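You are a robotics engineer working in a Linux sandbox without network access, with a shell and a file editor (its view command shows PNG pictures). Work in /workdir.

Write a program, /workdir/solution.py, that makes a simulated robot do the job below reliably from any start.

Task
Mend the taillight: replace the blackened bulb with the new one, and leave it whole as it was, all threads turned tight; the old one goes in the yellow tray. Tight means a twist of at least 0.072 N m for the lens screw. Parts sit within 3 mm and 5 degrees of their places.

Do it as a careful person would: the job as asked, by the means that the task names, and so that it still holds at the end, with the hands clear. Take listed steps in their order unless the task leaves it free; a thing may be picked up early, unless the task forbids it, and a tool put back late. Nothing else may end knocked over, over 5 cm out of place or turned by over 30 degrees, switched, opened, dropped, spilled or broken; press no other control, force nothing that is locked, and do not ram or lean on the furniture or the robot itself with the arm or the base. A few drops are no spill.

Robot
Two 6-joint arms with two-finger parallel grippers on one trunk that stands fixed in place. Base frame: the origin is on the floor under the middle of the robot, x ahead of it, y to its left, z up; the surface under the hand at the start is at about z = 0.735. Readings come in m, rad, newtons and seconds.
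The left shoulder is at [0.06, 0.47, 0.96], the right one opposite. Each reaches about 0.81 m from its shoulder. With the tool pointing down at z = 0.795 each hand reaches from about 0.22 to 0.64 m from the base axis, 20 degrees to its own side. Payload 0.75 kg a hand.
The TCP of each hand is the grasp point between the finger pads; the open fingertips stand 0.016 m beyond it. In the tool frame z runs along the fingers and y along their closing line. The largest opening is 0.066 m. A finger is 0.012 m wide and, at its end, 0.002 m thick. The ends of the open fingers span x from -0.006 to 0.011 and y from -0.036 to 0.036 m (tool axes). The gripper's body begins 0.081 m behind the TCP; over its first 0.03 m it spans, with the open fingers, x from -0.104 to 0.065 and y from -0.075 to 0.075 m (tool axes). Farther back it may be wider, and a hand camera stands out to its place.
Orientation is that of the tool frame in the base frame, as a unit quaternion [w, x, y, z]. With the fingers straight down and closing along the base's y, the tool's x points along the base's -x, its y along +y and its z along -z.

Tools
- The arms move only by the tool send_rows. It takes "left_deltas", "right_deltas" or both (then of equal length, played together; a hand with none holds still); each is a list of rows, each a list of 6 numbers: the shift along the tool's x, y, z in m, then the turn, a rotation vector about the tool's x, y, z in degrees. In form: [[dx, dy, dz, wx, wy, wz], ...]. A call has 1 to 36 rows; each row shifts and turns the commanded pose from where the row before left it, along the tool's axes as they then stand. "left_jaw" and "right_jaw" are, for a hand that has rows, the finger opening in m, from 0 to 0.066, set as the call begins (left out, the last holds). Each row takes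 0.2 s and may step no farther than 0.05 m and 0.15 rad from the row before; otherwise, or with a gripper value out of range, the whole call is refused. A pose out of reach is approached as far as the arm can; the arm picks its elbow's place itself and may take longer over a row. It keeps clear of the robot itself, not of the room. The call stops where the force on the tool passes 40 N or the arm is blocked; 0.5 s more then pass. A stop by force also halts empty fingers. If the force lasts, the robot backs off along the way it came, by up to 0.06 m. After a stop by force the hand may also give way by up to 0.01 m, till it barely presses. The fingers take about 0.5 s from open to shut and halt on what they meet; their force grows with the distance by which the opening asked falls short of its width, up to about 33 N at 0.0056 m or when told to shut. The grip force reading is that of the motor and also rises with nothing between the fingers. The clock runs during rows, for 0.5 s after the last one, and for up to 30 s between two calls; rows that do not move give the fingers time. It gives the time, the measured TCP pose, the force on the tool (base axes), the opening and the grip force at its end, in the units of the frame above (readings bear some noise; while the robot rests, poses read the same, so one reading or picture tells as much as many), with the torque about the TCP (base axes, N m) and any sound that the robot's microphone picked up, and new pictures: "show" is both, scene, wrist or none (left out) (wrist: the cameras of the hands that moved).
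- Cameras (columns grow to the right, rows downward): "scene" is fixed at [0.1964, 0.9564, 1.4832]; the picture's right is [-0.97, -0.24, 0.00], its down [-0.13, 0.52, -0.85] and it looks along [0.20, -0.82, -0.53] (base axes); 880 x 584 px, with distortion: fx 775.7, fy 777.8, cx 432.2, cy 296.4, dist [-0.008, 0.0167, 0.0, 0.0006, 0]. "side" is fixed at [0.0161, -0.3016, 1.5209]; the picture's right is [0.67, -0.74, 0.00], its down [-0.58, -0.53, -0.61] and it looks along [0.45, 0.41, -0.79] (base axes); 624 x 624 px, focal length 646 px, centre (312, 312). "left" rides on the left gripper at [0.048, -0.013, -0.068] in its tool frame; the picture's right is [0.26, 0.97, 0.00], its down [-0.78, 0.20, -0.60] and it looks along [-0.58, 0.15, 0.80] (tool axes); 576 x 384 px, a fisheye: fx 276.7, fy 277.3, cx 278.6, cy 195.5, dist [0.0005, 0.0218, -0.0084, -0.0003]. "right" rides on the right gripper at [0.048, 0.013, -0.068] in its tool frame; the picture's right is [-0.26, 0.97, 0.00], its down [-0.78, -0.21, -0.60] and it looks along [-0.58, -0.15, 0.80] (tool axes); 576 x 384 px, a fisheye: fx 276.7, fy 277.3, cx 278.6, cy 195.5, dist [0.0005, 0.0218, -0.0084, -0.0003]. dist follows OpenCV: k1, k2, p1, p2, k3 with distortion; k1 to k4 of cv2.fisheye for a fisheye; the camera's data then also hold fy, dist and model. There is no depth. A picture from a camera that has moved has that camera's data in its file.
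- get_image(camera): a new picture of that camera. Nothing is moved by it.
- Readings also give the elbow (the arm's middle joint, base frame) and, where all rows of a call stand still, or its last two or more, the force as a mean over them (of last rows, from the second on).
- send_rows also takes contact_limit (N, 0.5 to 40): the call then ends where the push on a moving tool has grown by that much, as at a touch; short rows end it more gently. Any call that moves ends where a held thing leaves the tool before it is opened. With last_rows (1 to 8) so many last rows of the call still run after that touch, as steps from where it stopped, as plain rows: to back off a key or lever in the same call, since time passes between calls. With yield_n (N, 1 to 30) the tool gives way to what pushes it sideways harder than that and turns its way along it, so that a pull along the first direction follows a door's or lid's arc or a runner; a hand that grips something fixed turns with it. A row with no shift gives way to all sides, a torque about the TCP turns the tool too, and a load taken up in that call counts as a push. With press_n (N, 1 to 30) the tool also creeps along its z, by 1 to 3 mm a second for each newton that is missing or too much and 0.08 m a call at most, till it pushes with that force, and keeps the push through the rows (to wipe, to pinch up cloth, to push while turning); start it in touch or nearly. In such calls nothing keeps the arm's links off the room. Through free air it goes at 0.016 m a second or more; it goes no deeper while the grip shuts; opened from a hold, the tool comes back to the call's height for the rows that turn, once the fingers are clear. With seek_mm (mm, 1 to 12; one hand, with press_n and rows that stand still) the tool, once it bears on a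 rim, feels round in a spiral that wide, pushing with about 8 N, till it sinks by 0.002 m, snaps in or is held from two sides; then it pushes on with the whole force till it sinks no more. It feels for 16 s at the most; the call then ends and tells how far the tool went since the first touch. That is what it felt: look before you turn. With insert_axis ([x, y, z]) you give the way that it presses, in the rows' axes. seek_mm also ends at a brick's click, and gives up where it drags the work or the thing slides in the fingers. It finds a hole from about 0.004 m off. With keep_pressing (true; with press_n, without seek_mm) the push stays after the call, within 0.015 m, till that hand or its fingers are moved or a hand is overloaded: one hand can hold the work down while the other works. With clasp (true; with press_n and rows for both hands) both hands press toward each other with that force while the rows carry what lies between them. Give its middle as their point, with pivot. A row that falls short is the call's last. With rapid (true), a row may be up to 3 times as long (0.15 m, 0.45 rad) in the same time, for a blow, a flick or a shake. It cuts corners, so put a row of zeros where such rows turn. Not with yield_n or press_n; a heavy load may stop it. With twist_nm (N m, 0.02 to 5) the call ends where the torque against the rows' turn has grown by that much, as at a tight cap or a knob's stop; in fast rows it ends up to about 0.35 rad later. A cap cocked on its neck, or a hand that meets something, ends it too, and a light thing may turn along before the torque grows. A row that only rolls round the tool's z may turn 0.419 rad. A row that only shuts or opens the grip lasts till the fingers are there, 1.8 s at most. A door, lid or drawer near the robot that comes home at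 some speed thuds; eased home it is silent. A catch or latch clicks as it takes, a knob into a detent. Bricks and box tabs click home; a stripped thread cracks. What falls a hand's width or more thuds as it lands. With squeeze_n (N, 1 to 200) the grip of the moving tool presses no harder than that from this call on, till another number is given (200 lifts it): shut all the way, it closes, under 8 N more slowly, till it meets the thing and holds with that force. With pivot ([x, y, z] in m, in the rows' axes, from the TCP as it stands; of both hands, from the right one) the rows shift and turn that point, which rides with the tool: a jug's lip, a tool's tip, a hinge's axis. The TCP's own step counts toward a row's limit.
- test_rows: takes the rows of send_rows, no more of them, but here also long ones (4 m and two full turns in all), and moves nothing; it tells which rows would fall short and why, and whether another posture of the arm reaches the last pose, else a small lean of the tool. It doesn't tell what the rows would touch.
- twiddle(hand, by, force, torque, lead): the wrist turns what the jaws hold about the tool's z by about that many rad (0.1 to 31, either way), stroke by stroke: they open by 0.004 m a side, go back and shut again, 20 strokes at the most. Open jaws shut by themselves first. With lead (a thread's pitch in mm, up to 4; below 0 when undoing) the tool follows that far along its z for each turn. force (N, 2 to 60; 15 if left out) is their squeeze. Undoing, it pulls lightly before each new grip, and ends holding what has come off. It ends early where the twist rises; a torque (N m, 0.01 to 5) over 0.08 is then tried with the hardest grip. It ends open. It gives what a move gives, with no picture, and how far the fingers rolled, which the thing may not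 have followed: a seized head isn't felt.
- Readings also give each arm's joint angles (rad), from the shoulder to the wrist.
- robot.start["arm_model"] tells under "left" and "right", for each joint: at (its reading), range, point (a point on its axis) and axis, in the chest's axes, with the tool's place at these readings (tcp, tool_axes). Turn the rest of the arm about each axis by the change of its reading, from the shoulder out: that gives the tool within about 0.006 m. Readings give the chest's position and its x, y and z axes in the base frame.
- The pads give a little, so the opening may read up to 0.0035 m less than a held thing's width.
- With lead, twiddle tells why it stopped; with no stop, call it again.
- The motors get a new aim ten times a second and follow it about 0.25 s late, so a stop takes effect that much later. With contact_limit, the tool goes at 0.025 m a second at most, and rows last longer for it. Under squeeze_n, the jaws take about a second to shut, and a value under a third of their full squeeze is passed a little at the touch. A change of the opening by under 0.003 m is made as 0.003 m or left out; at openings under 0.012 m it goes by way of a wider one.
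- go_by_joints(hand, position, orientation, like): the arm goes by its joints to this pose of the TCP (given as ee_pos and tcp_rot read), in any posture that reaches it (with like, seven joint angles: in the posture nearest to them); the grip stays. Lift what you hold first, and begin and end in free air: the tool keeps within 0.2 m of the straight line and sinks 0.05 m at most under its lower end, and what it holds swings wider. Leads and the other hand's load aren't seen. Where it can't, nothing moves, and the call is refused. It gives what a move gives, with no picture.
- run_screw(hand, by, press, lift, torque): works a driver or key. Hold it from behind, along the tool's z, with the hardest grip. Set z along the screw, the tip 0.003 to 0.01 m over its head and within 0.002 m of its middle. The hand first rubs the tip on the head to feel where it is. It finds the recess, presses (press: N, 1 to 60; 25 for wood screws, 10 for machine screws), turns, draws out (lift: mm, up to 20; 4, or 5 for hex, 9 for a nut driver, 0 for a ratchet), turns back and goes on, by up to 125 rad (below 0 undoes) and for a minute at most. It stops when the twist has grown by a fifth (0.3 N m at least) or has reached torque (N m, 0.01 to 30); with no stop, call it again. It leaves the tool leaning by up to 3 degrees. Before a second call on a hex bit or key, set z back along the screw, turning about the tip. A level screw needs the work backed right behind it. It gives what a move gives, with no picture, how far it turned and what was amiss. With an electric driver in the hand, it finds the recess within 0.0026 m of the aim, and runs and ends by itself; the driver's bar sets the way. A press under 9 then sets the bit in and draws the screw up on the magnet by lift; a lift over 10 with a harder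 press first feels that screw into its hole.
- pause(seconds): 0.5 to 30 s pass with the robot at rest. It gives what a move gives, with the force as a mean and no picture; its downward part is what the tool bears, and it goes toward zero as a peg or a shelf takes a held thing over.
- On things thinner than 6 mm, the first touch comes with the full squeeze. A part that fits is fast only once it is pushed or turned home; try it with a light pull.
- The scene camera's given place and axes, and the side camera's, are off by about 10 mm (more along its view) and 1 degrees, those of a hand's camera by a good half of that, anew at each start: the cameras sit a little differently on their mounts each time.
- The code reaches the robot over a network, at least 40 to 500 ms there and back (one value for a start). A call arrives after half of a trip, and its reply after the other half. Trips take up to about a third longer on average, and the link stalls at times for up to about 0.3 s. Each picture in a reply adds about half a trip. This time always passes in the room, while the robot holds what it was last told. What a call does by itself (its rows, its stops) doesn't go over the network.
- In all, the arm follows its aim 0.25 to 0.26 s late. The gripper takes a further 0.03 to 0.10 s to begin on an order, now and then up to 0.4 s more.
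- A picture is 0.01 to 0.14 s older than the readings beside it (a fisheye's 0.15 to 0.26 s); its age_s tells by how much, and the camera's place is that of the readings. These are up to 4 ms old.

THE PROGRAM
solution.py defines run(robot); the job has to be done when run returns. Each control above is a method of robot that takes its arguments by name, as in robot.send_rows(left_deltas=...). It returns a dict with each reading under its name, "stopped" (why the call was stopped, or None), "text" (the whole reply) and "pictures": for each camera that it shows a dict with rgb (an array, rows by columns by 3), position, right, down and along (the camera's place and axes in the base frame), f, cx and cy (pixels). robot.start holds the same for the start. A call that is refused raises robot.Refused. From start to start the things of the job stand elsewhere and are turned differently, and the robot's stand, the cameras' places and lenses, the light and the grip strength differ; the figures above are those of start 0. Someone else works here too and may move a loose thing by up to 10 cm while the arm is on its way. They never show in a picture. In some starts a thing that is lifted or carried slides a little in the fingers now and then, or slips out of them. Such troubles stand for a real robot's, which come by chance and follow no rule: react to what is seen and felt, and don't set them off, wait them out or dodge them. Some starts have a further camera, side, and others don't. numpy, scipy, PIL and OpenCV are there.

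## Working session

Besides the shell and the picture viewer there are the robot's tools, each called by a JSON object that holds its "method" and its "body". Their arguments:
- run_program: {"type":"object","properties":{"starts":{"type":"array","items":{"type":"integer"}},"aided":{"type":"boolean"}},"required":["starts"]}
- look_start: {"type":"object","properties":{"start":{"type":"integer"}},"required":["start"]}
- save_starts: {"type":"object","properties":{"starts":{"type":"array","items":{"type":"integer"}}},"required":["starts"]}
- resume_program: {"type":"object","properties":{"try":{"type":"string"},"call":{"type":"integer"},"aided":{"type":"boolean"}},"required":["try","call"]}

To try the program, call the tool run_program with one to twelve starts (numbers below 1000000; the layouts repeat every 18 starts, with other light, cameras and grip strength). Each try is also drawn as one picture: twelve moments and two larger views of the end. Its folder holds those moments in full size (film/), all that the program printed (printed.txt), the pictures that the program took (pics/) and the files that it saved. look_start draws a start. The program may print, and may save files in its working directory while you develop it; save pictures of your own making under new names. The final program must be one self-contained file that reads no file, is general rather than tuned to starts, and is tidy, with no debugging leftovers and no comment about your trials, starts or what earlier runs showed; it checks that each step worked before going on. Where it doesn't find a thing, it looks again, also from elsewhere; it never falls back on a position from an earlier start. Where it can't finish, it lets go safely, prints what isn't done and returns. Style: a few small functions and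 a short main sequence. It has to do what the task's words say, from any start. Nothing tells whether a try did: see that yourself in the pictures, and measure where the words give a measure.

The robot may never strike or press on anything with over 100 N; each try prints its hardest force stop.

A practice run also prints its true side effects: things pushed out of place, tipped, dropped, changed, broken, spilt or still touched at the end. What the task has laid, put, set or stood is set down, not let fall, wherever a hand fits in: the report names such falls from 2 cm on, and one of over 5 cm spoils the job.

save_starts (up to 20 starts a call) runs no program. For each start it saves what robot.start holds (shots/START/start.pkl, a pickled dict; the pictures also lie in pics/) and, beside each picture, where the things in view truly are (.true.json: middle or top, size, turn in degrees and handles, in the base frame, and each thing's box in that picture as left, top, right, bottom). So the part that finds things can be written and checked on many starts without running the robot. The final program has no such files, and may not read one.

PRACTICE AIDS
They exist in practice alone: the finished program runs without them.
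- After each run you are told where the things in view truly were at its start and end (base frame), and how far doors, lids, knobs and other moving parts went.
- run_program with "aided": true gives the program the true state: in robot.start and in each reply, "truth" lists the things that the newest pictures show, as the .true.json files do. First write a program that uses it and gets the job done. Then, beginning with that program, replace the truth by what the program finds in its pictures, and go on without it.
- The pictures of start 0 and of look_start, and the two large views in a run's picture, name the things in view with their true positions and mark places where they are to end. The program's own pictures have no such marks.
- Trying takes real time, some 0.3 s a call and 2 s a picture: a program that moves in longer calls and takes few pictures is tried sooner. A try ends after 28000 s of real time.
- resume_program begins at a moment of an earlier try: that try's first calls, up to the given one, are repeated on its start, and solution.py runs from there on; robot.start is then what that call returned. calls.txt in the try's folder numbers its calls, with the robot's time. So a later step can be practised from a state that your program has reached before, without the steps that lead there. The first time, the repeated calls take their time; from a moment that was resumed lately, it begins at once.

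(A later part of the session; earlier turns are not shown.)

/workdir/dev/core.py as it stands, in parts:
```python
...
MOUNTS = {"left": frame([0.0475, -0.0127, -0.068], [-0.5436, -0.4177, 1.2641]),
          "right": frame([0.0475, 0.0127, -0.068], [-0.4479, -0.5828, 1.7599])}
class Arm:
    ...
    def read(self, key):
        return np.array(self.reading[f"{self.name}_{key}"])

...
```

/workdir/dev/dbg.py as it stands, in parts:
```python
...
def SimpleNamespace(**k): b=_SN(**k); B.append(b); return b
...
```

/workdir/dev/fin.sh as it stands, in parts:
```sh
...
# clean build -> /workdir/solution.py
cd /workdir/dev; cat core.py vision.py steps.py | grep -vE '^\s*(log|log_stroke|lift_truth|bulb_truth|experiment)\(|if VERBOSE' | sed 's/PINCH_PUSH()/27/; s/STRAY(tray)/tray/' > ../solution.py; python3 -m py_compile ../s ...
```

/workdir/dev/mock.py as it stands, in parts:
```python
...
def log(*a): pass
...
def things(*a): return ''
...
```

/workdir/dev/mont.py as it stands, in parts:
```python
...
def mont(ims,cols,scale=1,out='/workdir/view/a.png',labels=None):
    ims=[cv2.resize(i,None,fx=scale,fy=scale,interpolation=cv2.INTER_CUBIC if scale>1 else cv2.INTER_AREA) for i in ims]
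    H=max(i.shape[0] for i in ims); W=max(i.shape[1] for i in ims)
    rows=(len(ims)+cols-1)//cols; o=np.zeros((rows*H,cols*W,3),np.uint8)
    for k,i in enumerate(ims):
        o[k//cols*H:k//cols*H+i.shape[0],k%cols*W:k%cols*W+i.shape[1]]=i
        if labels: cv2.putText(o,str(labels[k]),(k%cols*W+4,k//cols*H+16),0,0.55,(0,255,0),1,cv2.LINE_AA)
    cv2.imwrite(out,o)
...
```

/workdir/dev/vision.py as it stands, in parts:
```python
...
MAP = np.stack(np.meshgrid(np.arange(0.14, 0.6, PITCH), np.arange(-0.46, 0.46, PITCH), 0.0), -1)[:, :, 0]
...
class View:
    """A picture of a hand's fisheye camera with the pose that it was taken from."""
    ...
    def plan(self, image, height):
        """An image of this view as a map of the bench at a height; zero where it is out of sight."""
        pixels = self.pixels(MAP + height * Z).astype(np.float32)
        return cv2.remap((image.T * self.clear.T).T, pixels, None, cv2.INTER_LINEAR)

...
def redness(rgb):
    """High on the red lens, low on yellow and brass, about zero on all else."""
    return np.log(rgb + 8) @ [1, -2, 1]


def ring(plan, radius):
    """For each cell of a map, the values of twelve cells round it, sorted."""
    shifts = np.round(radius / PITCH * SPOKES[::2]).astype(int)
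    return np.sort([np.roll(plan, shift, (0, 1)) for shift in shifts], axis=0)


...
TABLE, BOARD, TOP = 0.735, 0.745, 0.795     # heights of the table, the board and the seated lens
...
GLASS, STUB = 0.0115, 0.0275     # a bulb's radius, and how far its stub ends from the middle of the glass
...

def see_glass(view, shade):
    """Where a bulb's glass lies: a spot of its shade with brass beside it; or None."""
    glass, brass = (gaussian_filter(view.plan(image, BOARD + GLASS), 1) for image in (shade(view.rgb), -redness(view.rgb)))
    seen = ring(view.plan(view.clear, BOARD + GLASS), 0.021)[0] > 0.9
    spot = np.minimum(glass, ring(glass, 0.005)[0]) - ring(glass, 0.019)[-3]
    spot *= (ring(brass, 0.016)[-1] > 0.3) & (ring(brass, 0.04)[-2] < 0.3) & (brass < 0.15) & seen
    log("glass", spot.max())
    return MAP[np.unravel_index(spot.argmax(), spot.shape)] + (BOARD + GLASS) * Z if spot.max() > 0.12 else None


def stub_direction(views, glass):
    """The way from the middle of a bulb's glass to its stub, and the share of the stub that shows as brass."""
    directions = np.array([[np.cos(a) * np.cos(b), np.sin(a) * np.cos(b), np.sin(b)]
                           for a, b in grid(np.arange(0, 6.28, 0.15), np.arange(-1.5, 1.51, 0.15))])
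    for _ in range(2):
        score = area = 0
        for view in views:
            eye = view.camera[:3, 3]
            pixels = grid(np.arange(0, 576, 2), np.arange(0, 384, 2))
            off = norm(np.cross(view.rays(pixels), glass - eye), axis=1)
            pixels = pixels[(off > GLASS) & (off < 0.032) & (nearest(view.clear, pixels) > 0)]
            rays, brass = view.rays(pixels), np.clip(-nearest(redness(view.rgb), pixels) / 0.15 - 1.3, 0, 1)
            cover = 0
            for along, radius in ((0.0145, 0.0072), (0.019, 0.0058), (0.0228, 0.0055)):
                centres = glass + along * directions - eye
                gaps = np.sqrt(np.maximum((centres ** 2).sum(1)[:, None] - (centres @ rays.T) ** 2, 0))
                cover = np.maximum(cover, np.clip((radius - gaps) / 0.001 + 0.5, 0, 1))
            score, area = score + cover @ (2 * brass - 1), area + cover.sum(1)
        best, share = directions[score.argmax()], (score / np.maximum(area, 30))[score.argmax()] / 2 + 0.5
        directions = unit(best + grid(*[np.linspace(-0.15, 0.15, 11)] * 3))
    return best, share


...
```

{"method": "run_program", "body": {"starts": [118,121,123]}}

```text
start 118: the program ran to its end; ended at 2303 s after 1106 calls; force stops 0; side effects: none; picture: runs/059_start118/film.png
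truly, at the start (base frame, m): taillight body middle [0.396, -0.02, 0.767], turned -95.0 degrees; red tail lens middle [0.402, -0.02, 0.773], turned -95.0 degrees; new bulb middle [0.314, -0.125, 0.754], turned -45.0 degrees; lens screw middle [0.407, 0.025, 0.787], turned -95.0 degrees; lens screw middle [0.398, -0.066, 0.787], turned -95.0 degrees; yellow tray top [0.378, 0.202, 0.749], turned -88.0 degrees; orange cross screwdriver middle [0.238, -0.142, 0.76], turned -88.0 degrees; yellow tray middle [0.378, 0.202, 0.76], turned -88.0 degrees; taillight parts board middle [0.324, 0.001, 0.746], turned -88.0 degrees; taillight leaflet middle [0.699, 0.084, 0.868], turned -87.0 degrees
truly, at the end (base frame, m): taillight body middle [0.395, -0.021, 0.767], turned -95.0 degrees; red tail lens middle [0.402, -0.021, 0.773], turned -95.0 degrees; new bulb middle [0.402, -0.021, 0.773], turned 84.0 degrees; lens screw middle [0.406, 0.024, 0.787], turned 143.0 degrees; lens screw middle [0.397, -0.067, 0.787], turned -142.0 degrees; blackened bulb middle [0.373, 0.212, 0.758], turned 78.0 degrees; yellow tray top [0.378, 0.201, 0.749], turned -88.0 degrees; yellow tray middle [0.378, 0.201, 0.76], turned -88.0 degrees; orange cross screwdriver middle [0.238, -0.143, 0.76], turned -88.0 degrees; yellow patch lead middle [0.464, -0.465, 0.737]; orange work shirt middle [0.539, 0.545, 0.781], its own corners (two of the hem, then the upper outer ends) [[0.499, 0.585, 0.737], [0.433, 0.51, 0.737], [0.555, 0.485, 0.736], [0.463, 0.651, 0.736]], the middle of its top edge [0.54, 0.547, 0.737], 12% lying open; red patch lead middle [0.464, -0.595, 0.737]; yellow plug middle [0.559, -0.429, 0.741], turned -90.0 degrees; yellow plug middle [0.559, -0.501, 0.741], turned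 -90.0 degrees
put_on_lens: the lens does not sit on the body
put_on_lens: the lens does not sit on the body

start 121: the program ran to its end; ended at 869 s after 533 calls; force stops 0; side effects: none; picture: runs/059_start121/film.png
truly, at the start (base frame, m): taillight body middle [0.383, 0.029, 0.767], turned -73.0 degrees; red tail lens middle [0.389, 0.031, 0.773], turned -73.0 degrees; new bulb middle [0.563, -0.096, 0.754], turned 5.0 degrees; lens screw middle [0.375, 0.075, 0.787], turned -73.0 degrees; lens screw middle [0.402, -0.013, 0.787], turned -73.0 degrees; yellow tray top [0.474, 0.186, 0.749], turned -84.0 degrees; orange cross screwdriver middle [0.36, -0.168, 0.76], turned -84.0 degrees; yellow tray middle [0.474, 0.186, 0.76], turned -84.0 degrees; taillight parts board middle [0.435, -0.019, 0.746], turned -84.0 degrees
truly, at the end (base frame, m): taillight body middle [0.362, 0.093, 0.767], turned 92.0 degrees; red tail lens middle [0.354, 0.361, 0.756], turned 90.0 degrees; new bulb middle [0.563, -0.096, 0.754], turned 5.0 degrees; lens screw middle [0.355, 0.315, 0.77], turned 108.0 degrees; lens screw middle [0.354, 0.407, 0.77], turned 118.0 degrees; blackened bulb middle [0.457, 0.194, 0.759], turned 151.0 degrees; yellow tray top [0.474, 0.186, 0.749], turned -84.0 degrees; orange cross screwdriver middle [0.36, -0.168, 0.76], turned -84.0 degrees; yellow tray middle [0.474, 0.186, 0.76], turned -84.0 degrees; yellow patch lead middle [0.564, -0.465, 0.737]
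fit_bulb: the bulb is not to be seen
fit_bulb: the bulb is not to be seen
fit_bulb: the bulb is not to be seen
Stopped: fit_bulb failed 3 times. Not done: put the new bulb in; press it home; put the lens on; tighten the screws; set the taillight back in its place

start 123: the program ran to its end; ended at 1805 s after 897 calls; force stops 0; side effects: none; picture: runs/059_start123/film.png
truly, at the start (base frame, m): taillight body middle [0.388, -0.032, 0.767], turned -67.0 degrees; red tail lens middle [0.394, -0.03, 0.773], turned -67.0 degrees; new bulb middle [0.297, -0.137, 0.754], turned 112.0 degrees; lens screw middle [0.376, 0.012, 0.787], turned -67.0 degrees; lens screw middle [0.412, -0.072, 0.787], turned -67.0 degrees; yellow tray top [0.378, 0.132, 0.749], turned 56.0 degrees; yellow tray middle [0.378, 0.132, 0.76], turned 56.0 degrees; taillight parts board middle [0.339, 0.0, 0.746], turned -96.0 degrees; orange cross screwdriver middle [0.236, -0.13, 0.76], turned -96.0 degrees; taillight leaflet middle [0.672, 0.041, 0.868], turned -96.0 degrees; orange work shirt middle [0.539, 0.495, 0.781], its own corners (two of the hem, then the upper outer ends) [[0.499, 0.535, 0.737], [0.433, 0.46, 0.737], [0.555, 0.435, 0.736], [0.463, 0.601, 0.736]], the middle of its top edge [0.54, 0.497, 0.737], 12% lying open; yellow patch lead middle [0.464, -0.515, 0.737]
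truly, at the end (base frame, m): taillight body middle [0.388, -0.035, 0.767], turned -67.0 degrees; red tail lens middle [0.394, -0.032, 0.773], turned -67.0 degrees; new bulb middle [0.394, -0.032, 0.773], turned 113.0 degrees; lens screw middle [0.383, 0.005, 0.786], turned -147.0 degrees; lens screw middle [0.412, -0.075, 0.787], turned -27.0 degrees; blackened bulb middle [0.366, 0.143, 0.759], turned 131.0 degrees; yellow tray top [0.378, 0.132, 0.749], turned 56.0 degrees; orange cross screwdriver middle [0.235, -0.131, 0.76], turned -96.0 degrees; yellow patch lead middle [0.464, -0.515, 0.737]; yellow tray middle [0.378, 0.132, 0.76], turned 56.0 degrees; orange work shirt middle [0.539, 0.495, 0.781], its own corners (two of the hem, then the upper outer ends) [[0.499, 0.535, 0.737], [0.433, 0.46, 0.737], [0.555, 0.435, 0.736], [0.463, 0.601, 0.736]], the middle of its top edge [0.54, 0.497, 0.737], 12% lying open; red patch lead middle [0.464, -0.645, 0.737]
```

```bash
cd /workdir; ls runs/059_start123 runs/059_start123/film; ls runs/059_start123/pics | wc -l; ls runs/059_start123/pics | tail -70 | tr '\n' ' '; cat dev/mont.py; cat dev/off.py
```

```text
runs/059_start123:
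calls.txt
film
film.png
pics
printed.txt
solution.py

runs/059_start123/film:
00_0s.png
01_46s.png
02_107s.png
03_171s.png
04_266s.png
05_412s.png
06_629s.png
07_775s.png
08_953s.png
09_1177s.png
10_1531s.png
11_1805s.png
276
601_left.json 601_left.png 606_right.json 606_right.png 608_right.json 608_right.png 611_right.json 611_right.png 624_left.json 624_left.png 626_left.json 626_left.png 628_left.json 628_left.png 689_left.json 689_left.png 691_left.json 691_left.png 693_left.json 693_left.png 732_left.json 732_left.png 734_left.json 734_left.png 736_left.json 736_left.png 777_left.json 777_left.png 779_left.json 779_left.png 783_left.json 783_left.png 803_left.json 803_left.png 805_left.json 805_left.png 810_right.json 810_right.png 812_right.json 812_right.png 815_right.json 815_right.png 825_left.json 825_left.png 827_left.json 827_left.png 829_left.json 829_left.png 850_left.json 850_left.png 852_left.json 852_left.png 854_left.json 854_left.png 892_left.json 892_left.png 894_left.json 894_left.png 896_left.json 896_left.png 938_right.json 938_right.png 940_right.json 940_right.png 943_right.json 943_right.png 963_right.json 963_right.png 965_right.json 965_right.png import sys,cv2,numpy as np
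def mont(ims,cols,scale=1,out='/workdir/view/a.png',labels=None):
    ims=[cv2.resize(i,None,fx=scale,fy=scale,interpolation=cv2.INTER_CUBIC if scale>1 else cv2.INTER_AREA) for i in ims]
    H=max(i.shape[0] for i in ims); W=max(i.shape[1] for i in ims)
    rows=(len(ims)+cols-1)//cols; o=np.zeros((rows*H,cols*W,3),np.uint8)
    for k,i in enumerate(ims):
        o[k//cols*H:k//cols*H+i.shape[0],k%cols*W:k%cols*W+i.shape[1]]=i
        if labels: cv2.putText(o,str(labels[k]),(k%cols*W+4,k//cols*H+16),0,0.55,(0,255,0),1,cv2.LINE_AA)
    cv2.imwrite(out,o)
if __name__=='__main__':
    mont([cv2.imread(f) for f in sys.argv[3:]],int(sys.argv[1]),float(sys.argv[2]),labels=[f.split('/')[-1][:-4] for f in sys.argv[3:]])
import sys,pickle,types; sys.path.insert(0,'/workdir/dev')
for f in('core','vision','steps'): exec(open(f'/workdir/dev/{f}.py').read())
from mont import mont
np.set_printoptions(precision=4,suppress=True,linewidth=200)
def log(*a): print(*a)
def arms(s=0):
    rob=types.SimpleNamespace(start=pickle.load(open(f'/workdir/shots/{s}/start.pkl','rb'))); return {h:Arm(rob,h) for h in('left','right')}
def views(run,final=False,pick=None):
    z=pickle.load(open(f'/workdir/runs/{run}/log.pkl','rb')); V=[]; A=arms()
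    for i,l in enumerate(z['log']):
        if pick is not None and not pick(i,l): continue
        a=A[l['h']]; src=z['arms'][l['h']] if final else l; a.mount,a.offsets=src['mount'],src['offsets']; l['p']['rgb']=cv2.imdecode(l['p']['rgb'],1)
        q=np.zeros(7); q[JOINTS]=l['q']*a.signs; a.reading={a.name+'_joint angles':q,a.name+'_finger_gap':l['gap']}; v=View(l['p'],a); v.l=l; v.i=i; V.append(v)
    return V,z
def draw(v,*Ps,scale=2,crop=None,mask=False,gamma=0.7):
    im=(255*(v.l['p']['rgb'][:,:,::-1]/255.)**gamma).astype(np.uint8)
    if mask: im[...,1][v.clear==0]//=2
    im=cv2.resize(im,None,fx=scale,fy=scale,interpolation=cv2.INTER_CUBIC); cols=[(0,255,0),(255,0,255),(255,255,0),(0,255,255),(255,128,0)]
    for k,P in enumerate(Ps):
        for u in v.pixels(np.reshape(P,(-1,3))):
            if np.all(np.abs(u)<5000): cv2.circle(im,tuple(int(round(a)) for a in ((u+0.5)*scale-0.5)*16),18,cols[k%5],-1,cv2.LINE_AA,4)
    if crop is not None:
        c=(v.pixels(crop[0])*scale).astype(int); w,h=crop[1]; c=np.clip(c,0,np.array(im.shape[1::-1])-1); im=np.pad(im,((h,h),(w,w),(0,0)))[c[1]+h//2:c[1]+h//2+h,c[0]+w//2:c[0]+w//2+w]
    return im
def top(m): return np.ascontiguousarray(np.swapaxes(m,0,1)[::-1,::-1])
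```

View /workdir/runs/059_start123/film.png

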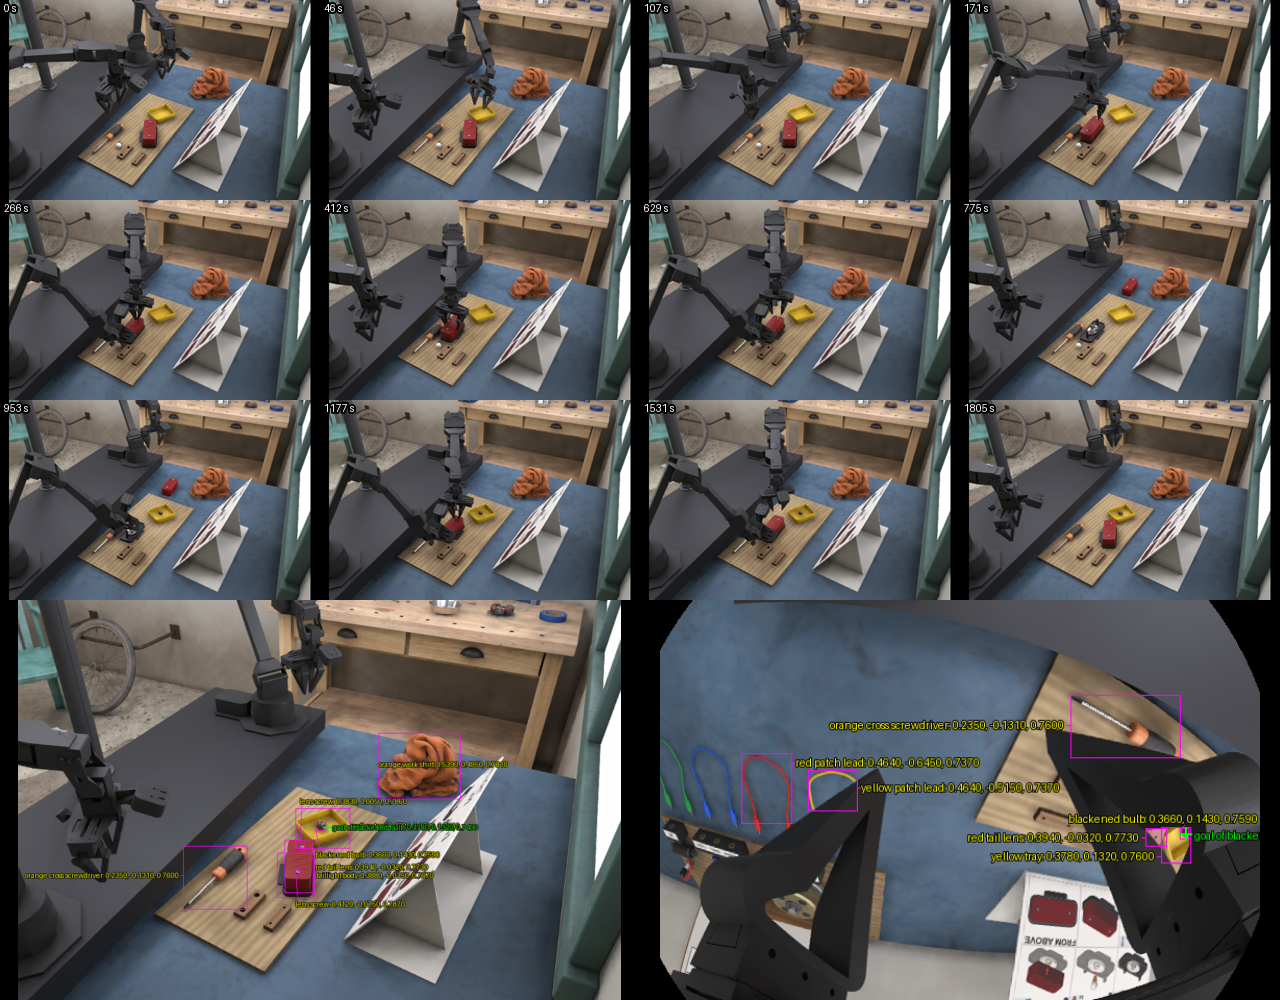

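```bash
cd /workdir/runs/059_start123; python3 - <<'E'
import cv2,sys,glob
sys.path.insert(0,'/workdir/dev'); from mont import mont
fs=sorted(glob.glob('pics/*.png')); fs=[f for f in fs if int(f.split('/')[1][:3])>=590]
print([f[5:-4] for f in fs])
sel=['599_left','601_left','624_left','626_left','628_left','689_left','691_left','693_left','732_left','736_left','777_left','779_left','825_left','829_left','850_left','854_left','892_left','896_left','963_right','965_right']
ims=[];L=[]
for s in sel:
    im=cv2.imread(f'pics/{s}.png')
    if im is not None: ims.append(im[60:330,120:440]); L.append(s)
mont(ims,5,1,labels=L)
E
sed -n '560,700p' calls.txt | cut -c1-150 | head -20
```

```text
['599_left', '601_left', '606_right', '608_right', '611_right', '624_left', '626_left', '628_left', '689_left', '691_left', '693_left', '732_left', '734_left', '736_left', '777_left', '779_left', '783_left', '803_left', '805_left', '810_right', '812_right', '815_right', '825_left', '827_left', '829_left', '850_left', '852_left', '854_left', '892_left', '894_left', '896_left', '938_right', '940_right', '943_right', '963_right', '965_right']
560 1119.2 s go_by_joints
561 1121.0 s send_rows
562 1122.0 s send_rows
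563 1123.2 s send_rows
564 1124.9 s send_rows
565 1126.0 s send_rows
566 1127.8 s send_rows
567 1128.9 s send_rows
568 1130.3 s send_rows
569 1132.1 s send_rows
570 1133.6 s send_rows
571 1134.8 s send_rows
572 1136.6 s send_rows
573 1138.8 s send_rows
574 1141.9 s send_rows
575 1143.5 s send_rows
576 1145.8 s send_rows
577 1148.9 s send_rows
578 1150.5 s send_rows
579 1152.7 s send_rows
```

View /workdir/view/a.png

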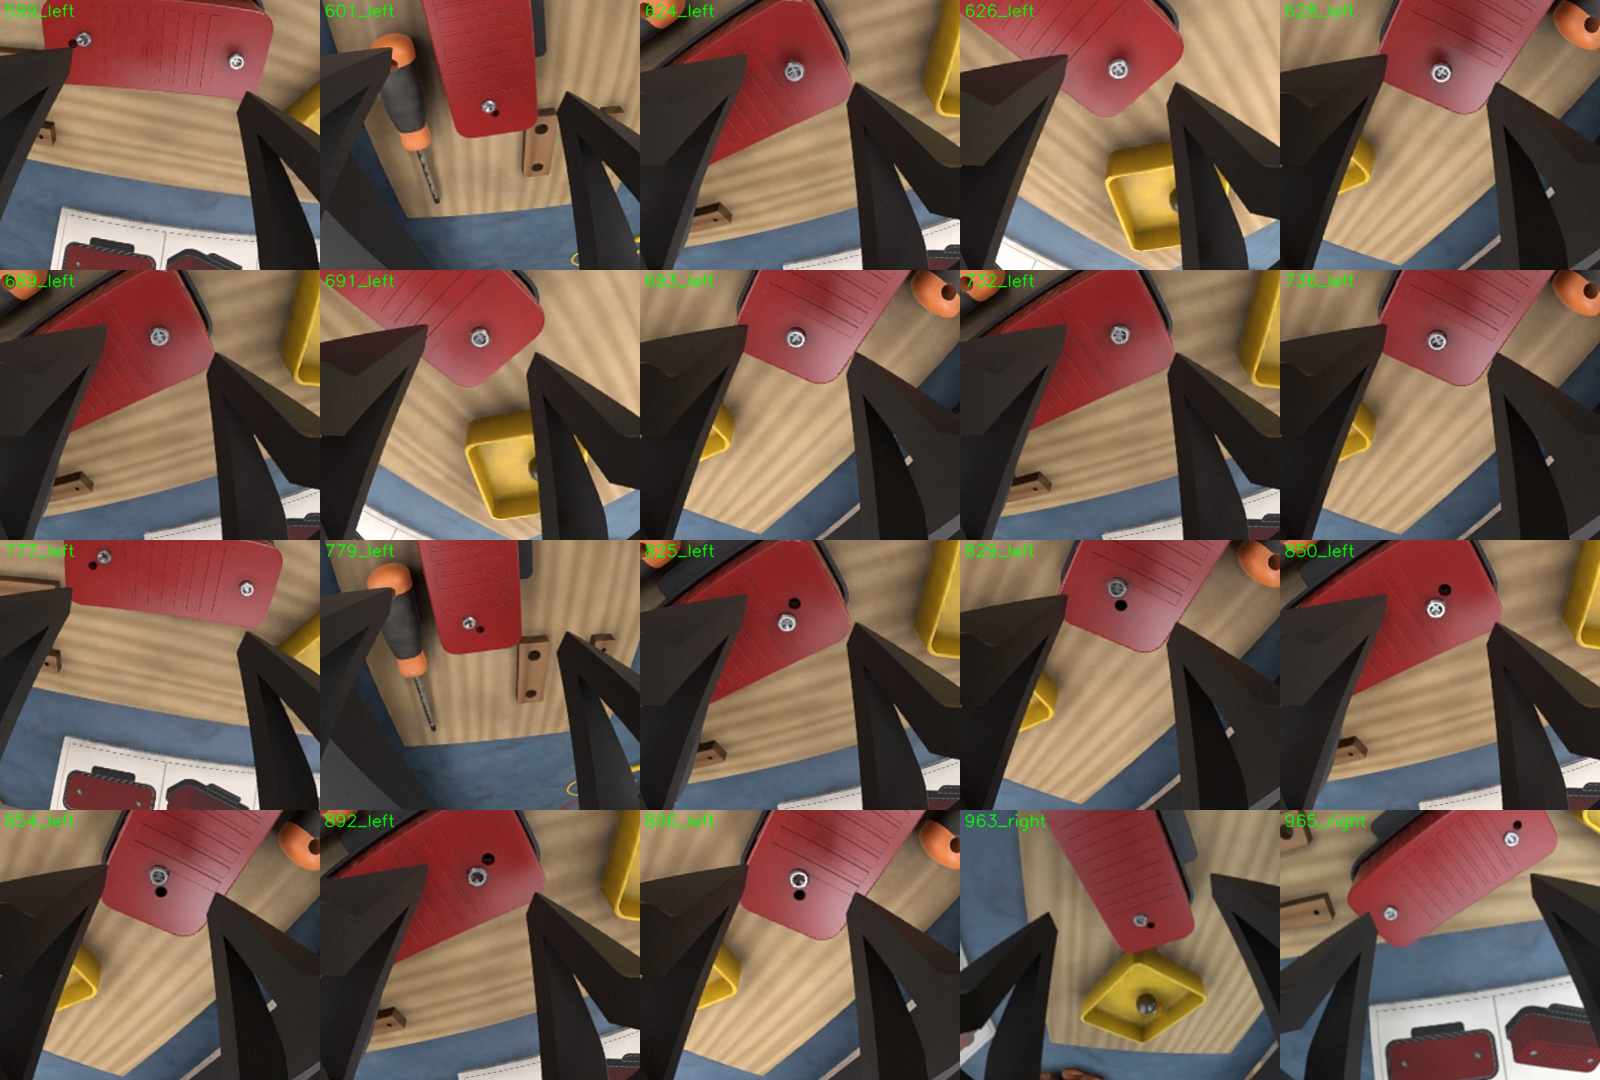

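```bash
cd /workdir/runs/059_start123; python3 - <<'E'
import cv2,sys,glob
sys.path.insert(0,'/workdir/dev'); from mont import mont
fs=sorted(glob.glob('pics/*.png')); fs=[f for f in fs if 280<=int(f.split('/')[1][:3])<602]
print([f[5:-4] for f in fs])
ims=[cv2.imread(f)[0:330,90:470] for f in fs]
mont(ims,8,0.6,labels=[f[5:-4] for f in fs])
E
```

```text
['280_right', '283_right', '299_left', '301_left', '303_left', '372_left', '374_left', '377_left', '386_left', '388_left', '390_left', '392_left', '396_left', '398_left', '402_right', '410_left', '436_left', '438_left', '442_left', '445_left', '447_left', '453_right', '455_right', '481_left', '494_left', '496_left', '501_right', '503_right', '507_right', '510_right', '512_right', '514_right', '526_right', '531_right', '536_right', '551_right', '553_right', '558_left', '560_left', '564_left', '566_left', '570_left', '573_left', '575_left', '578_left', '585_left', '599_left', '601_left']
```

View /workdir/view/a.png

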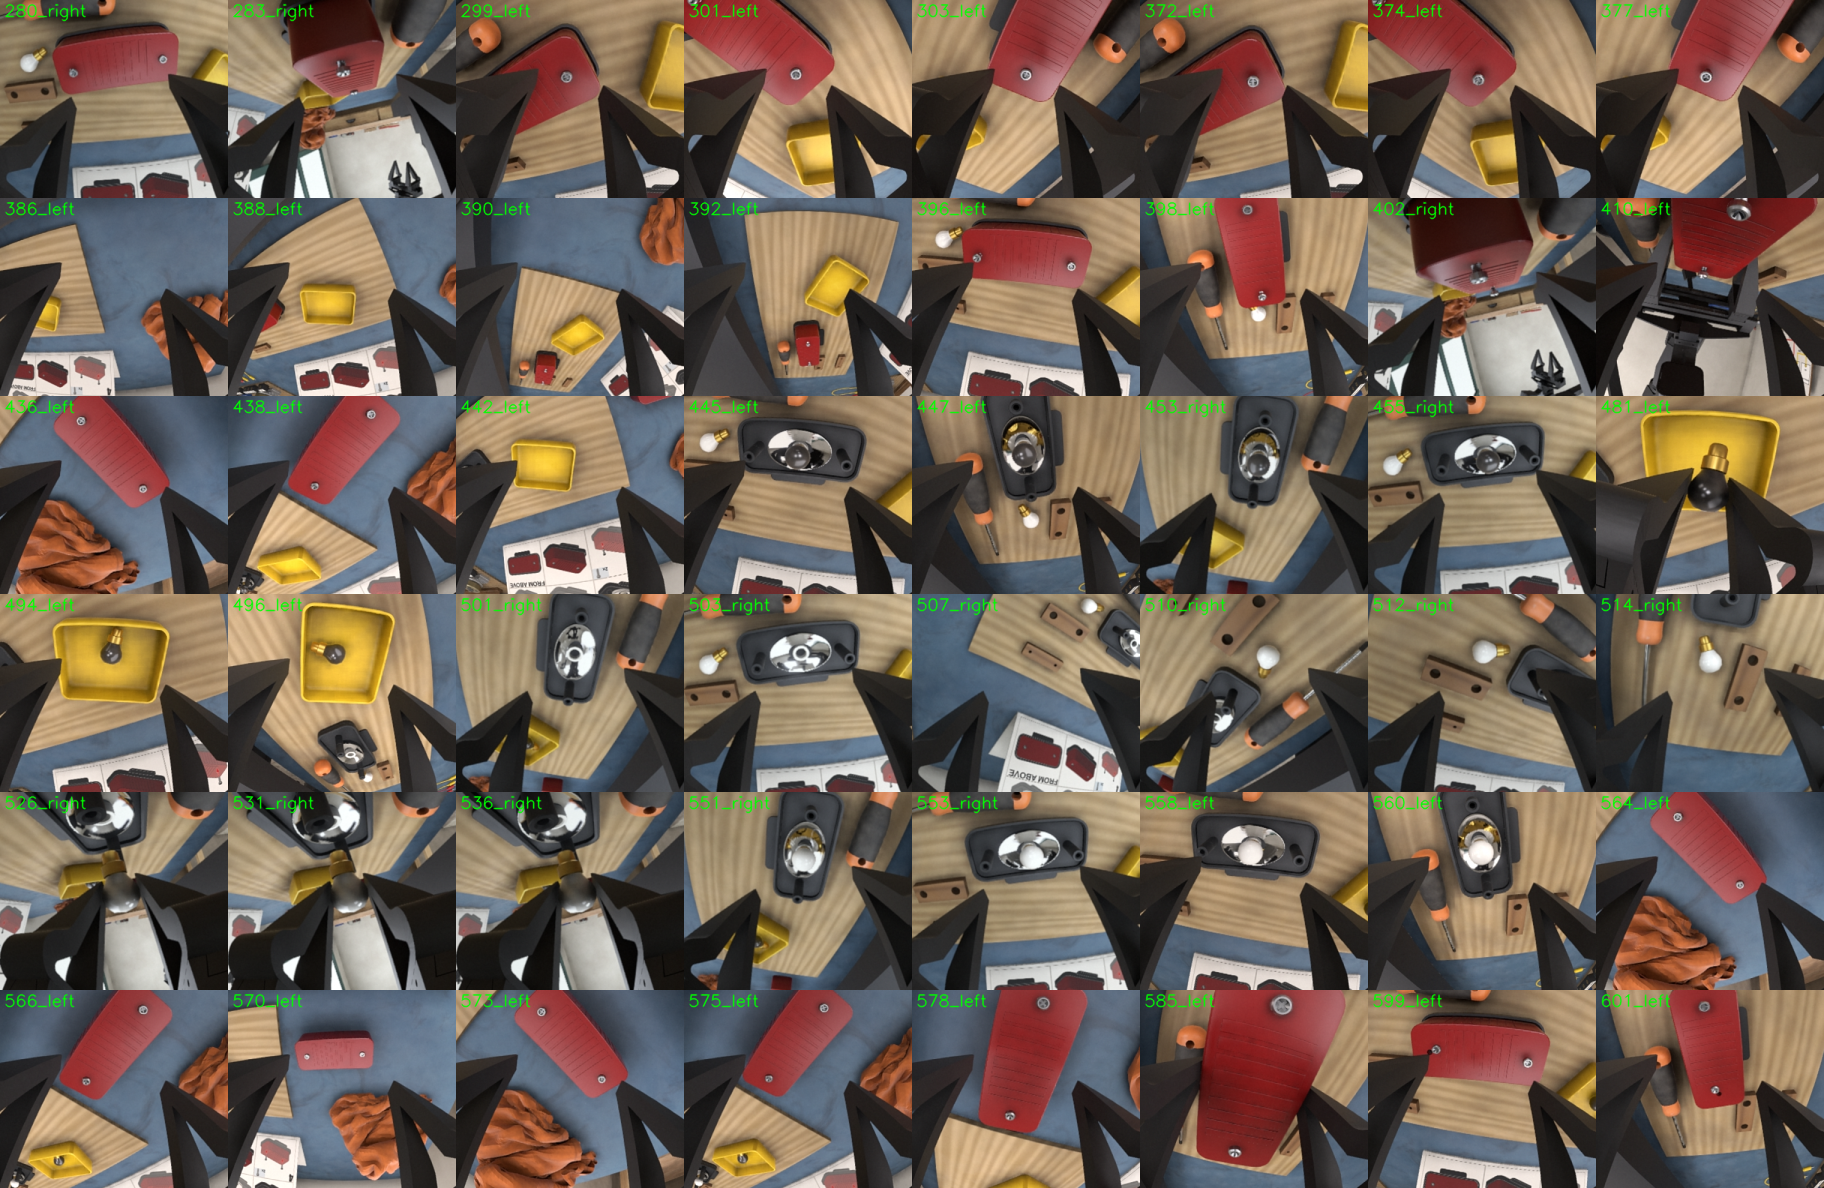

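```bash
cd /workdir/runs/059_start121; python3 - <<'E'
import cv2,sys,glob
sys.path.insert(0,'/workdir/dev'); from mont import mont
fs=sorted(glob.glob('pics/*.png')); print(len(fs),[f[5:-4] for f in fs[-60:]])
fs=fs[-20:]
mont([cv2.imread(f) for f in fs],5,0.6,labels=[f[5:-4] for f in fs])
E
cat pics/$(ls pics | grep json | tail -1)
```

```text
124 ['371_left', '373_left', '376_left', '378_left', '381_left', '383_left', '387_right', '397_left', '425_left', '427_left', '432_left', '435_left', '437_left', '442_right', '444_right', '470_left', '481_left', '483_left', '488_right', '490_right', '494_right', '496_right', '499_right', '501_right', '503_right', '505_right', '507_right', '509_right', '511_right', '513_right', '515_right', '517_right', '522_right', '524_right', '528_right', '530_right', '533_right', '535_right', '537_right', '539_right', '541_right', '543_right', '545_right', '547_right', '549_right', '551_right', '556_right', '558_right', '562_right', '564_right', '567_right', '569_right', '571_right', '573_right', '575_right', '577_right', '579_right', '581_right', '583_right', '585_right']
{"position": [0.3362, -0.0453, 1.0095], "right": [-0.98, -0.1712, -0.1015], "down": [-0.1937, 0.7037, 0.6836], "along": [-0.0456, 0.6896, -0.7227], "f": 276.7, "cx": 278.6, "cy": 195.5, "fy": 277.3, "dist": [0.0005, 0.0218, -0.0084, -0.0003], "model": "fisheye", "age_s": 0.189}
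```

View /workdir/view/a.png

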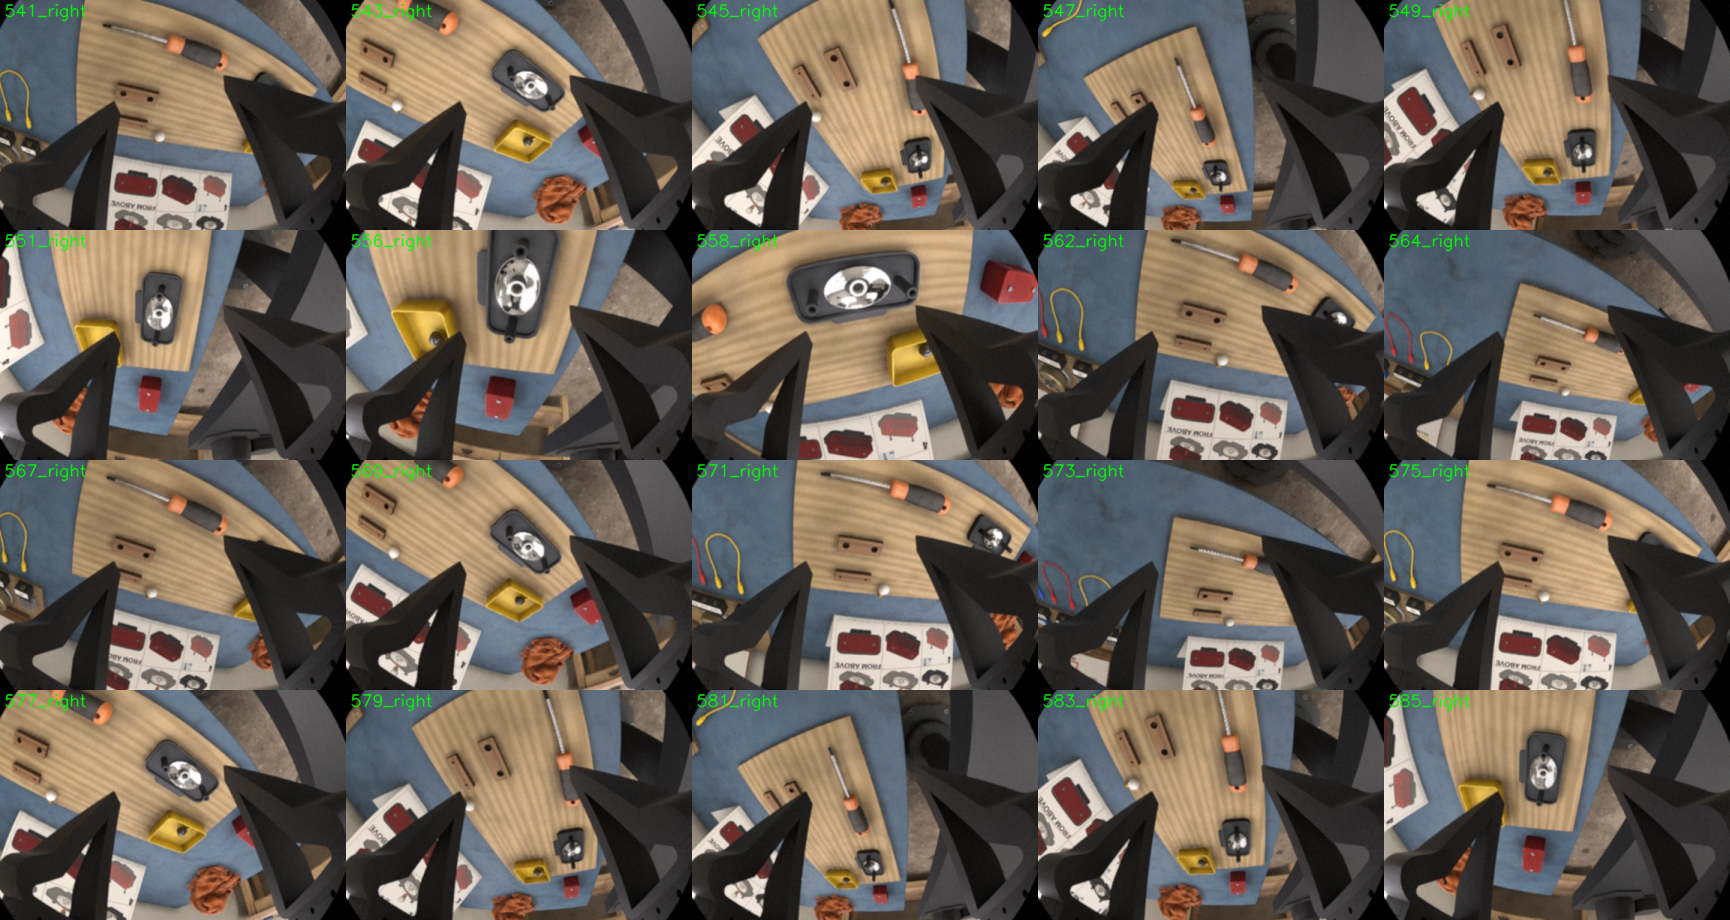

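```bash
cd /workdir/dev; cat >> off.py <<'E'
import json,glob
def raw(path,gap=0.066):
    h='left' if 'left' in path else 'right'; p=json.load(open(path[:-4]+'.json')); p['rgb']=cv2.imread(path)[:,:,::-1]
    C=np.eye(4); C[:3,:3]=np.array([p['right'],p['down'],p['along']]).T; C[:3,3]=p['position']
    a=types.SimpleNamespace(angles=lambda:np.zeros(6),pose=lambda:C@inv(MOUNTS[h]),gap=lambda:gap,mount=MOUNTS[h]); v=View(p,a); v.l={'p':p}; return v
E
python3 - <<'E'
s=open('vision.py').read()
a=s.index('def see_glass'); b=s.index('def stub_direction')
s=s[:a]+'''def see_glass(view, shade):
    """Where a bulb's glass lies: a spot of its shade, best one with brass beside it; or None."""
    glass, brass = (gaussian_filter(view.plan(image, BOARD + GLASS), 1) for image in (shade(view.rgb), -redness(view.rgb)))
    seen = ring(view.plan(view.clear, BOARD + GLASS), 0.021)[0] > 0.9
    spot = np.minimum(glass, ring(glass, 0.005)[0]) - ring(glass, 0.019)[-3]
    spot *= np.where(ring(brass, 0.016)[-1] > 0.3, 1, 0.4) * (ring(brass, 0.04)[-2] < 0.3) * (brass < 0.15) * seen
    log("glass", spot.max())
    return MAP[np.unravel_index(spot.argmax(), spot.shape)] + (BOARD + GLASS) * Z if spot.max() > 0.12 else None


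'''+s[b:]
open('vision.py','w').write(s)
E
cat > q.py <<'E'
from off import *
for n in range(562,586):
    f=f'/workdir/runs/059_start121/pics/{n}_right.png'
    if glob.glob(f): print(n,see_glass(raw(f),whiteness),see_glass(raw(f),sootiness))
E
python3 q.py | paste - - -; cat mock.py | head -60; python3 -c "
from plan import *
for l in range(18):
    t=things(l); print(l,[(k[:8],np.round(v['centre'][:2],2).tolist(),v['yaw']) for k,v in t.items() if 'new bulb' in k or 'leaflet' in k])
" 2>&1 | tail -20
```

```text
glass 0.22121201014341915	glass 0.03134504272102312	562 [ 0.5735 -0.061   0.7565] None
glass 0.181293698009673	glass 0.037616924439637246	564 [ 0.5855 -0.0475  0.7565] None
glass 0.2373296910262198	glass 0.03384346310456552	567 [ 0.5735 -0.0625  0.7565] None
glass 0.26005478982829405	glass 0.048753734320828995	569 [ 0.5555 -0.067   0.7565] None
glass 0.22606347679974415	glass 0.04350065579833667	571 [ 0.5735 -0.0625  0.7565] None
glass 0.1774373837624232	glass 0.03601704036466211	573 [ 0.587  -0.0475  0.7565] None
glass 0.22413752196310172	glass 0.03242482827540085	575 [ 0.5735 -0.0625  0.7565] None
glass 0.2682486975793609	glass 0.04960830332353279	577 [ 0.557  -0.0685  0.7565] None
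glass 0.21181914291806125	glass 0.05939788562219235	579 [0.332  0.134  0.7565] None
glass 0.16115462668574454	glass 0.04029681552911688	581 [0.338  0.137  0.7565] None
glass 0.19405474824563207	glass 0.06996997595762693	583 [ 0.5675 -0.0685  0.7565] None
glass 0.18404051285908274	glass 0.09735156552699849	585 [0.3425 0.4055 0.7565] None
import sys,pickle,types,io,contextlib,traceback
for f in('core','vision','steps'): exec(open(f'/workdir/dev/{f}.py').read())
from plan import things as TH
np.set_printoptions(precision=3,suppress=True,linewidth=200)
TRIES=1; VERBOSE=False
def log(*a): pass
def st(*a): pass
def things(*a): return ''
screw_truth=log_stroke=bulb_truth=side_look=lift_truth=experiment=things
def PINCH_PUSH(): return 21
def held_bulb(v,b): return b
W={}
def setq(a,q):
    r=dict(a.reading); j=np.zeros(7); j[JOINTS]=q*a.signs; r[a.name+'_joint angles']=j; r['clock']=W['t']; r['stopped']=W.pop('stop',None); a.reading=r
_send=Arm.send
def call(a,control,**k):
    rows=k.get(a.name+'_deltas')
    if 'twist_nm' in k: W['stop']='torque'
    if rows:
        for r in rows:
            roll=norm(r[:5])<1e-6
            assert norm(r[:3])<=0.05 and np.radians(norm(r[3:]))<=(0.419 if roll else 0.15),('row',r)
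        W['t']+=0.2*len(rows)+0.75
    else: W['t']+=2.3
Arm.call=call
def send(a,path,jaw=None,**o):
    _send(a,path,jaw,**o); setq(a,a.aim-a.sag)
    if jaw is not None:
        fs=[f.name for f in traceback.extract_stack()]
        a.reading[a.name+'_finger_gap']=jaw or (0.008 if 'strokes' in fs else WIDTH if 'take_lens' in fs else 0.022)
Arm.send=send
_travel=Arm.travel
def travel(a,t): _travel(a,t); setq(a,a.aim-a.sag)
Arm.travel=travel
def look(a): a.send([a.aim]*2); return types.SimpleNamespace(tool=a.pose(),rgb=np.ones((2,2,3)))
Arm.look=look
def P(t,z): return frame([*t['centre'][:2],z],np.radians(t['yaw'])*Z)
def calibrate(a,g):
    W['t']+=60; a.travel(down([0.3,0.1*a.side,0.9])); return P(T['red tail lens'],TOP)
def measure_lens(a,g): close_views(a,g[:3,3]); return level(g)
def measure_body(a,g): return g,close_views(a,g[:3,3]-0.02*Z)
def fit(v,s,p,*a,**k): return p,1
def survey(a,pts):
    list(islice(vantages(a,pts),len(pts)+2))
    board=under(P(T['taillight parts board'],0),0.275,0.135); table=~under(P(T['taillight parts board'],0),0.285,0.145)&(MAP[...,0]>0.2)&(MAP[...,0]<0.5)
    for n,t in T.items():
        if n in('yellow tray','orange cross screwdriver','new bulb'): board&=~under(P(t,0),t['size'][0]/2+0.012,t['size'][1]/2+0.012)
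    b=P(T['taillight parts board'],0); board&=apply(inv(b),MAP)[...,0]<0.05
    return board,table
def disc(*a): return Z,1
def search(v,s,p,*a): return p
def see_tray(v): return None
def push_home(a,m):
    a.heard.append('snap'); release(a)
def socket_is_empty(a,b):
    measure_body(alone(b,a),b.light); W['e']=W.get('e',0)+1; return W['e']==2
def crossing(v,r):
    W['n']=W.get('n',0)+1; p=sys._getframe(1).f_locals['point']; fs=[f.name for f in traceback.extract_stack()]
    return p+(-0.002+[0.004,0][(W['n']+('tighten_screw' in fs))%2])*Z,0
def find_tray(a,g): next(vantages(a,[[0.38,0.17]])); return np.r_[T['yellow tray']['centre'][:2],0.749]
0 [('new bulb', [0.34, -0.15], 124.0), ('tailligh', [0.71, -0.09], -107.0)]
1 [('new bulb', [0.35, -0.15], 75.0), ('tailligh', [0.72, 0.06], -101.0)]
2 [('new bulb', [0.41, -0.09], 89.0), ('tailligh', [0.68, 0.03], -78.0)]
3 [('new bulb', [0.32, -0.32], -138.0), ('tailligh', [0.69, -0.1], -84.0)]
4 [('new bulb', [0.36, -0.17], -135.0), ('tailligh', [0.68, -0.03], -104.0)]
5 [('new bulb', [0.47, -0.23], -157.0), ('tailligh', [0.72, -0.16], -82.0)]
6 [('new bulb', [0.32, -0.2], -106.0), ('tailligh', [0.67, -0.07], -107.0)]
7 [('new bulb', [0.43, -0.19], -108.0)]
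8 [('new bulb', [0.45, -0.24], 162.0), ('tailligh', [0.71, -0.11], -85.0)]
9 [('new bulb', [0.44, -0.18], -88.0), ('tailligh', [0.68, -0.0], -90.0)]
10 [('new bulb', [0.31, -0.12], -45.0)]
11 [('new bulb', [0.26, -0.06], -92.0), ('tailligh', [0.67, -0.09], -99.0)]
12 [('new bulb', [0.5, -0.2], 125.0), ('tailligh', [0.74, -0.02], -91.0)]
13 [('new bulb', [0.56, -0.1], 5.0)]
14 [('new bulb', [0.44, -0.13], 13.0), ('tailligh', [0.7, -0.01], -74.0)]
15 [('new bulb', [0.3, -0.14], 112.0), ('tailligh', [0.67, 0.04], -96.0)]
16 [('new bulb', [0.49, -0.17], 31.0), ('tailligh', [0.73, -0.1], -88.0)]
17 [('new bulb', [0.47, -0.23], 58.0), ('tailligh', [0.76, -0.01], -96.0)]
```

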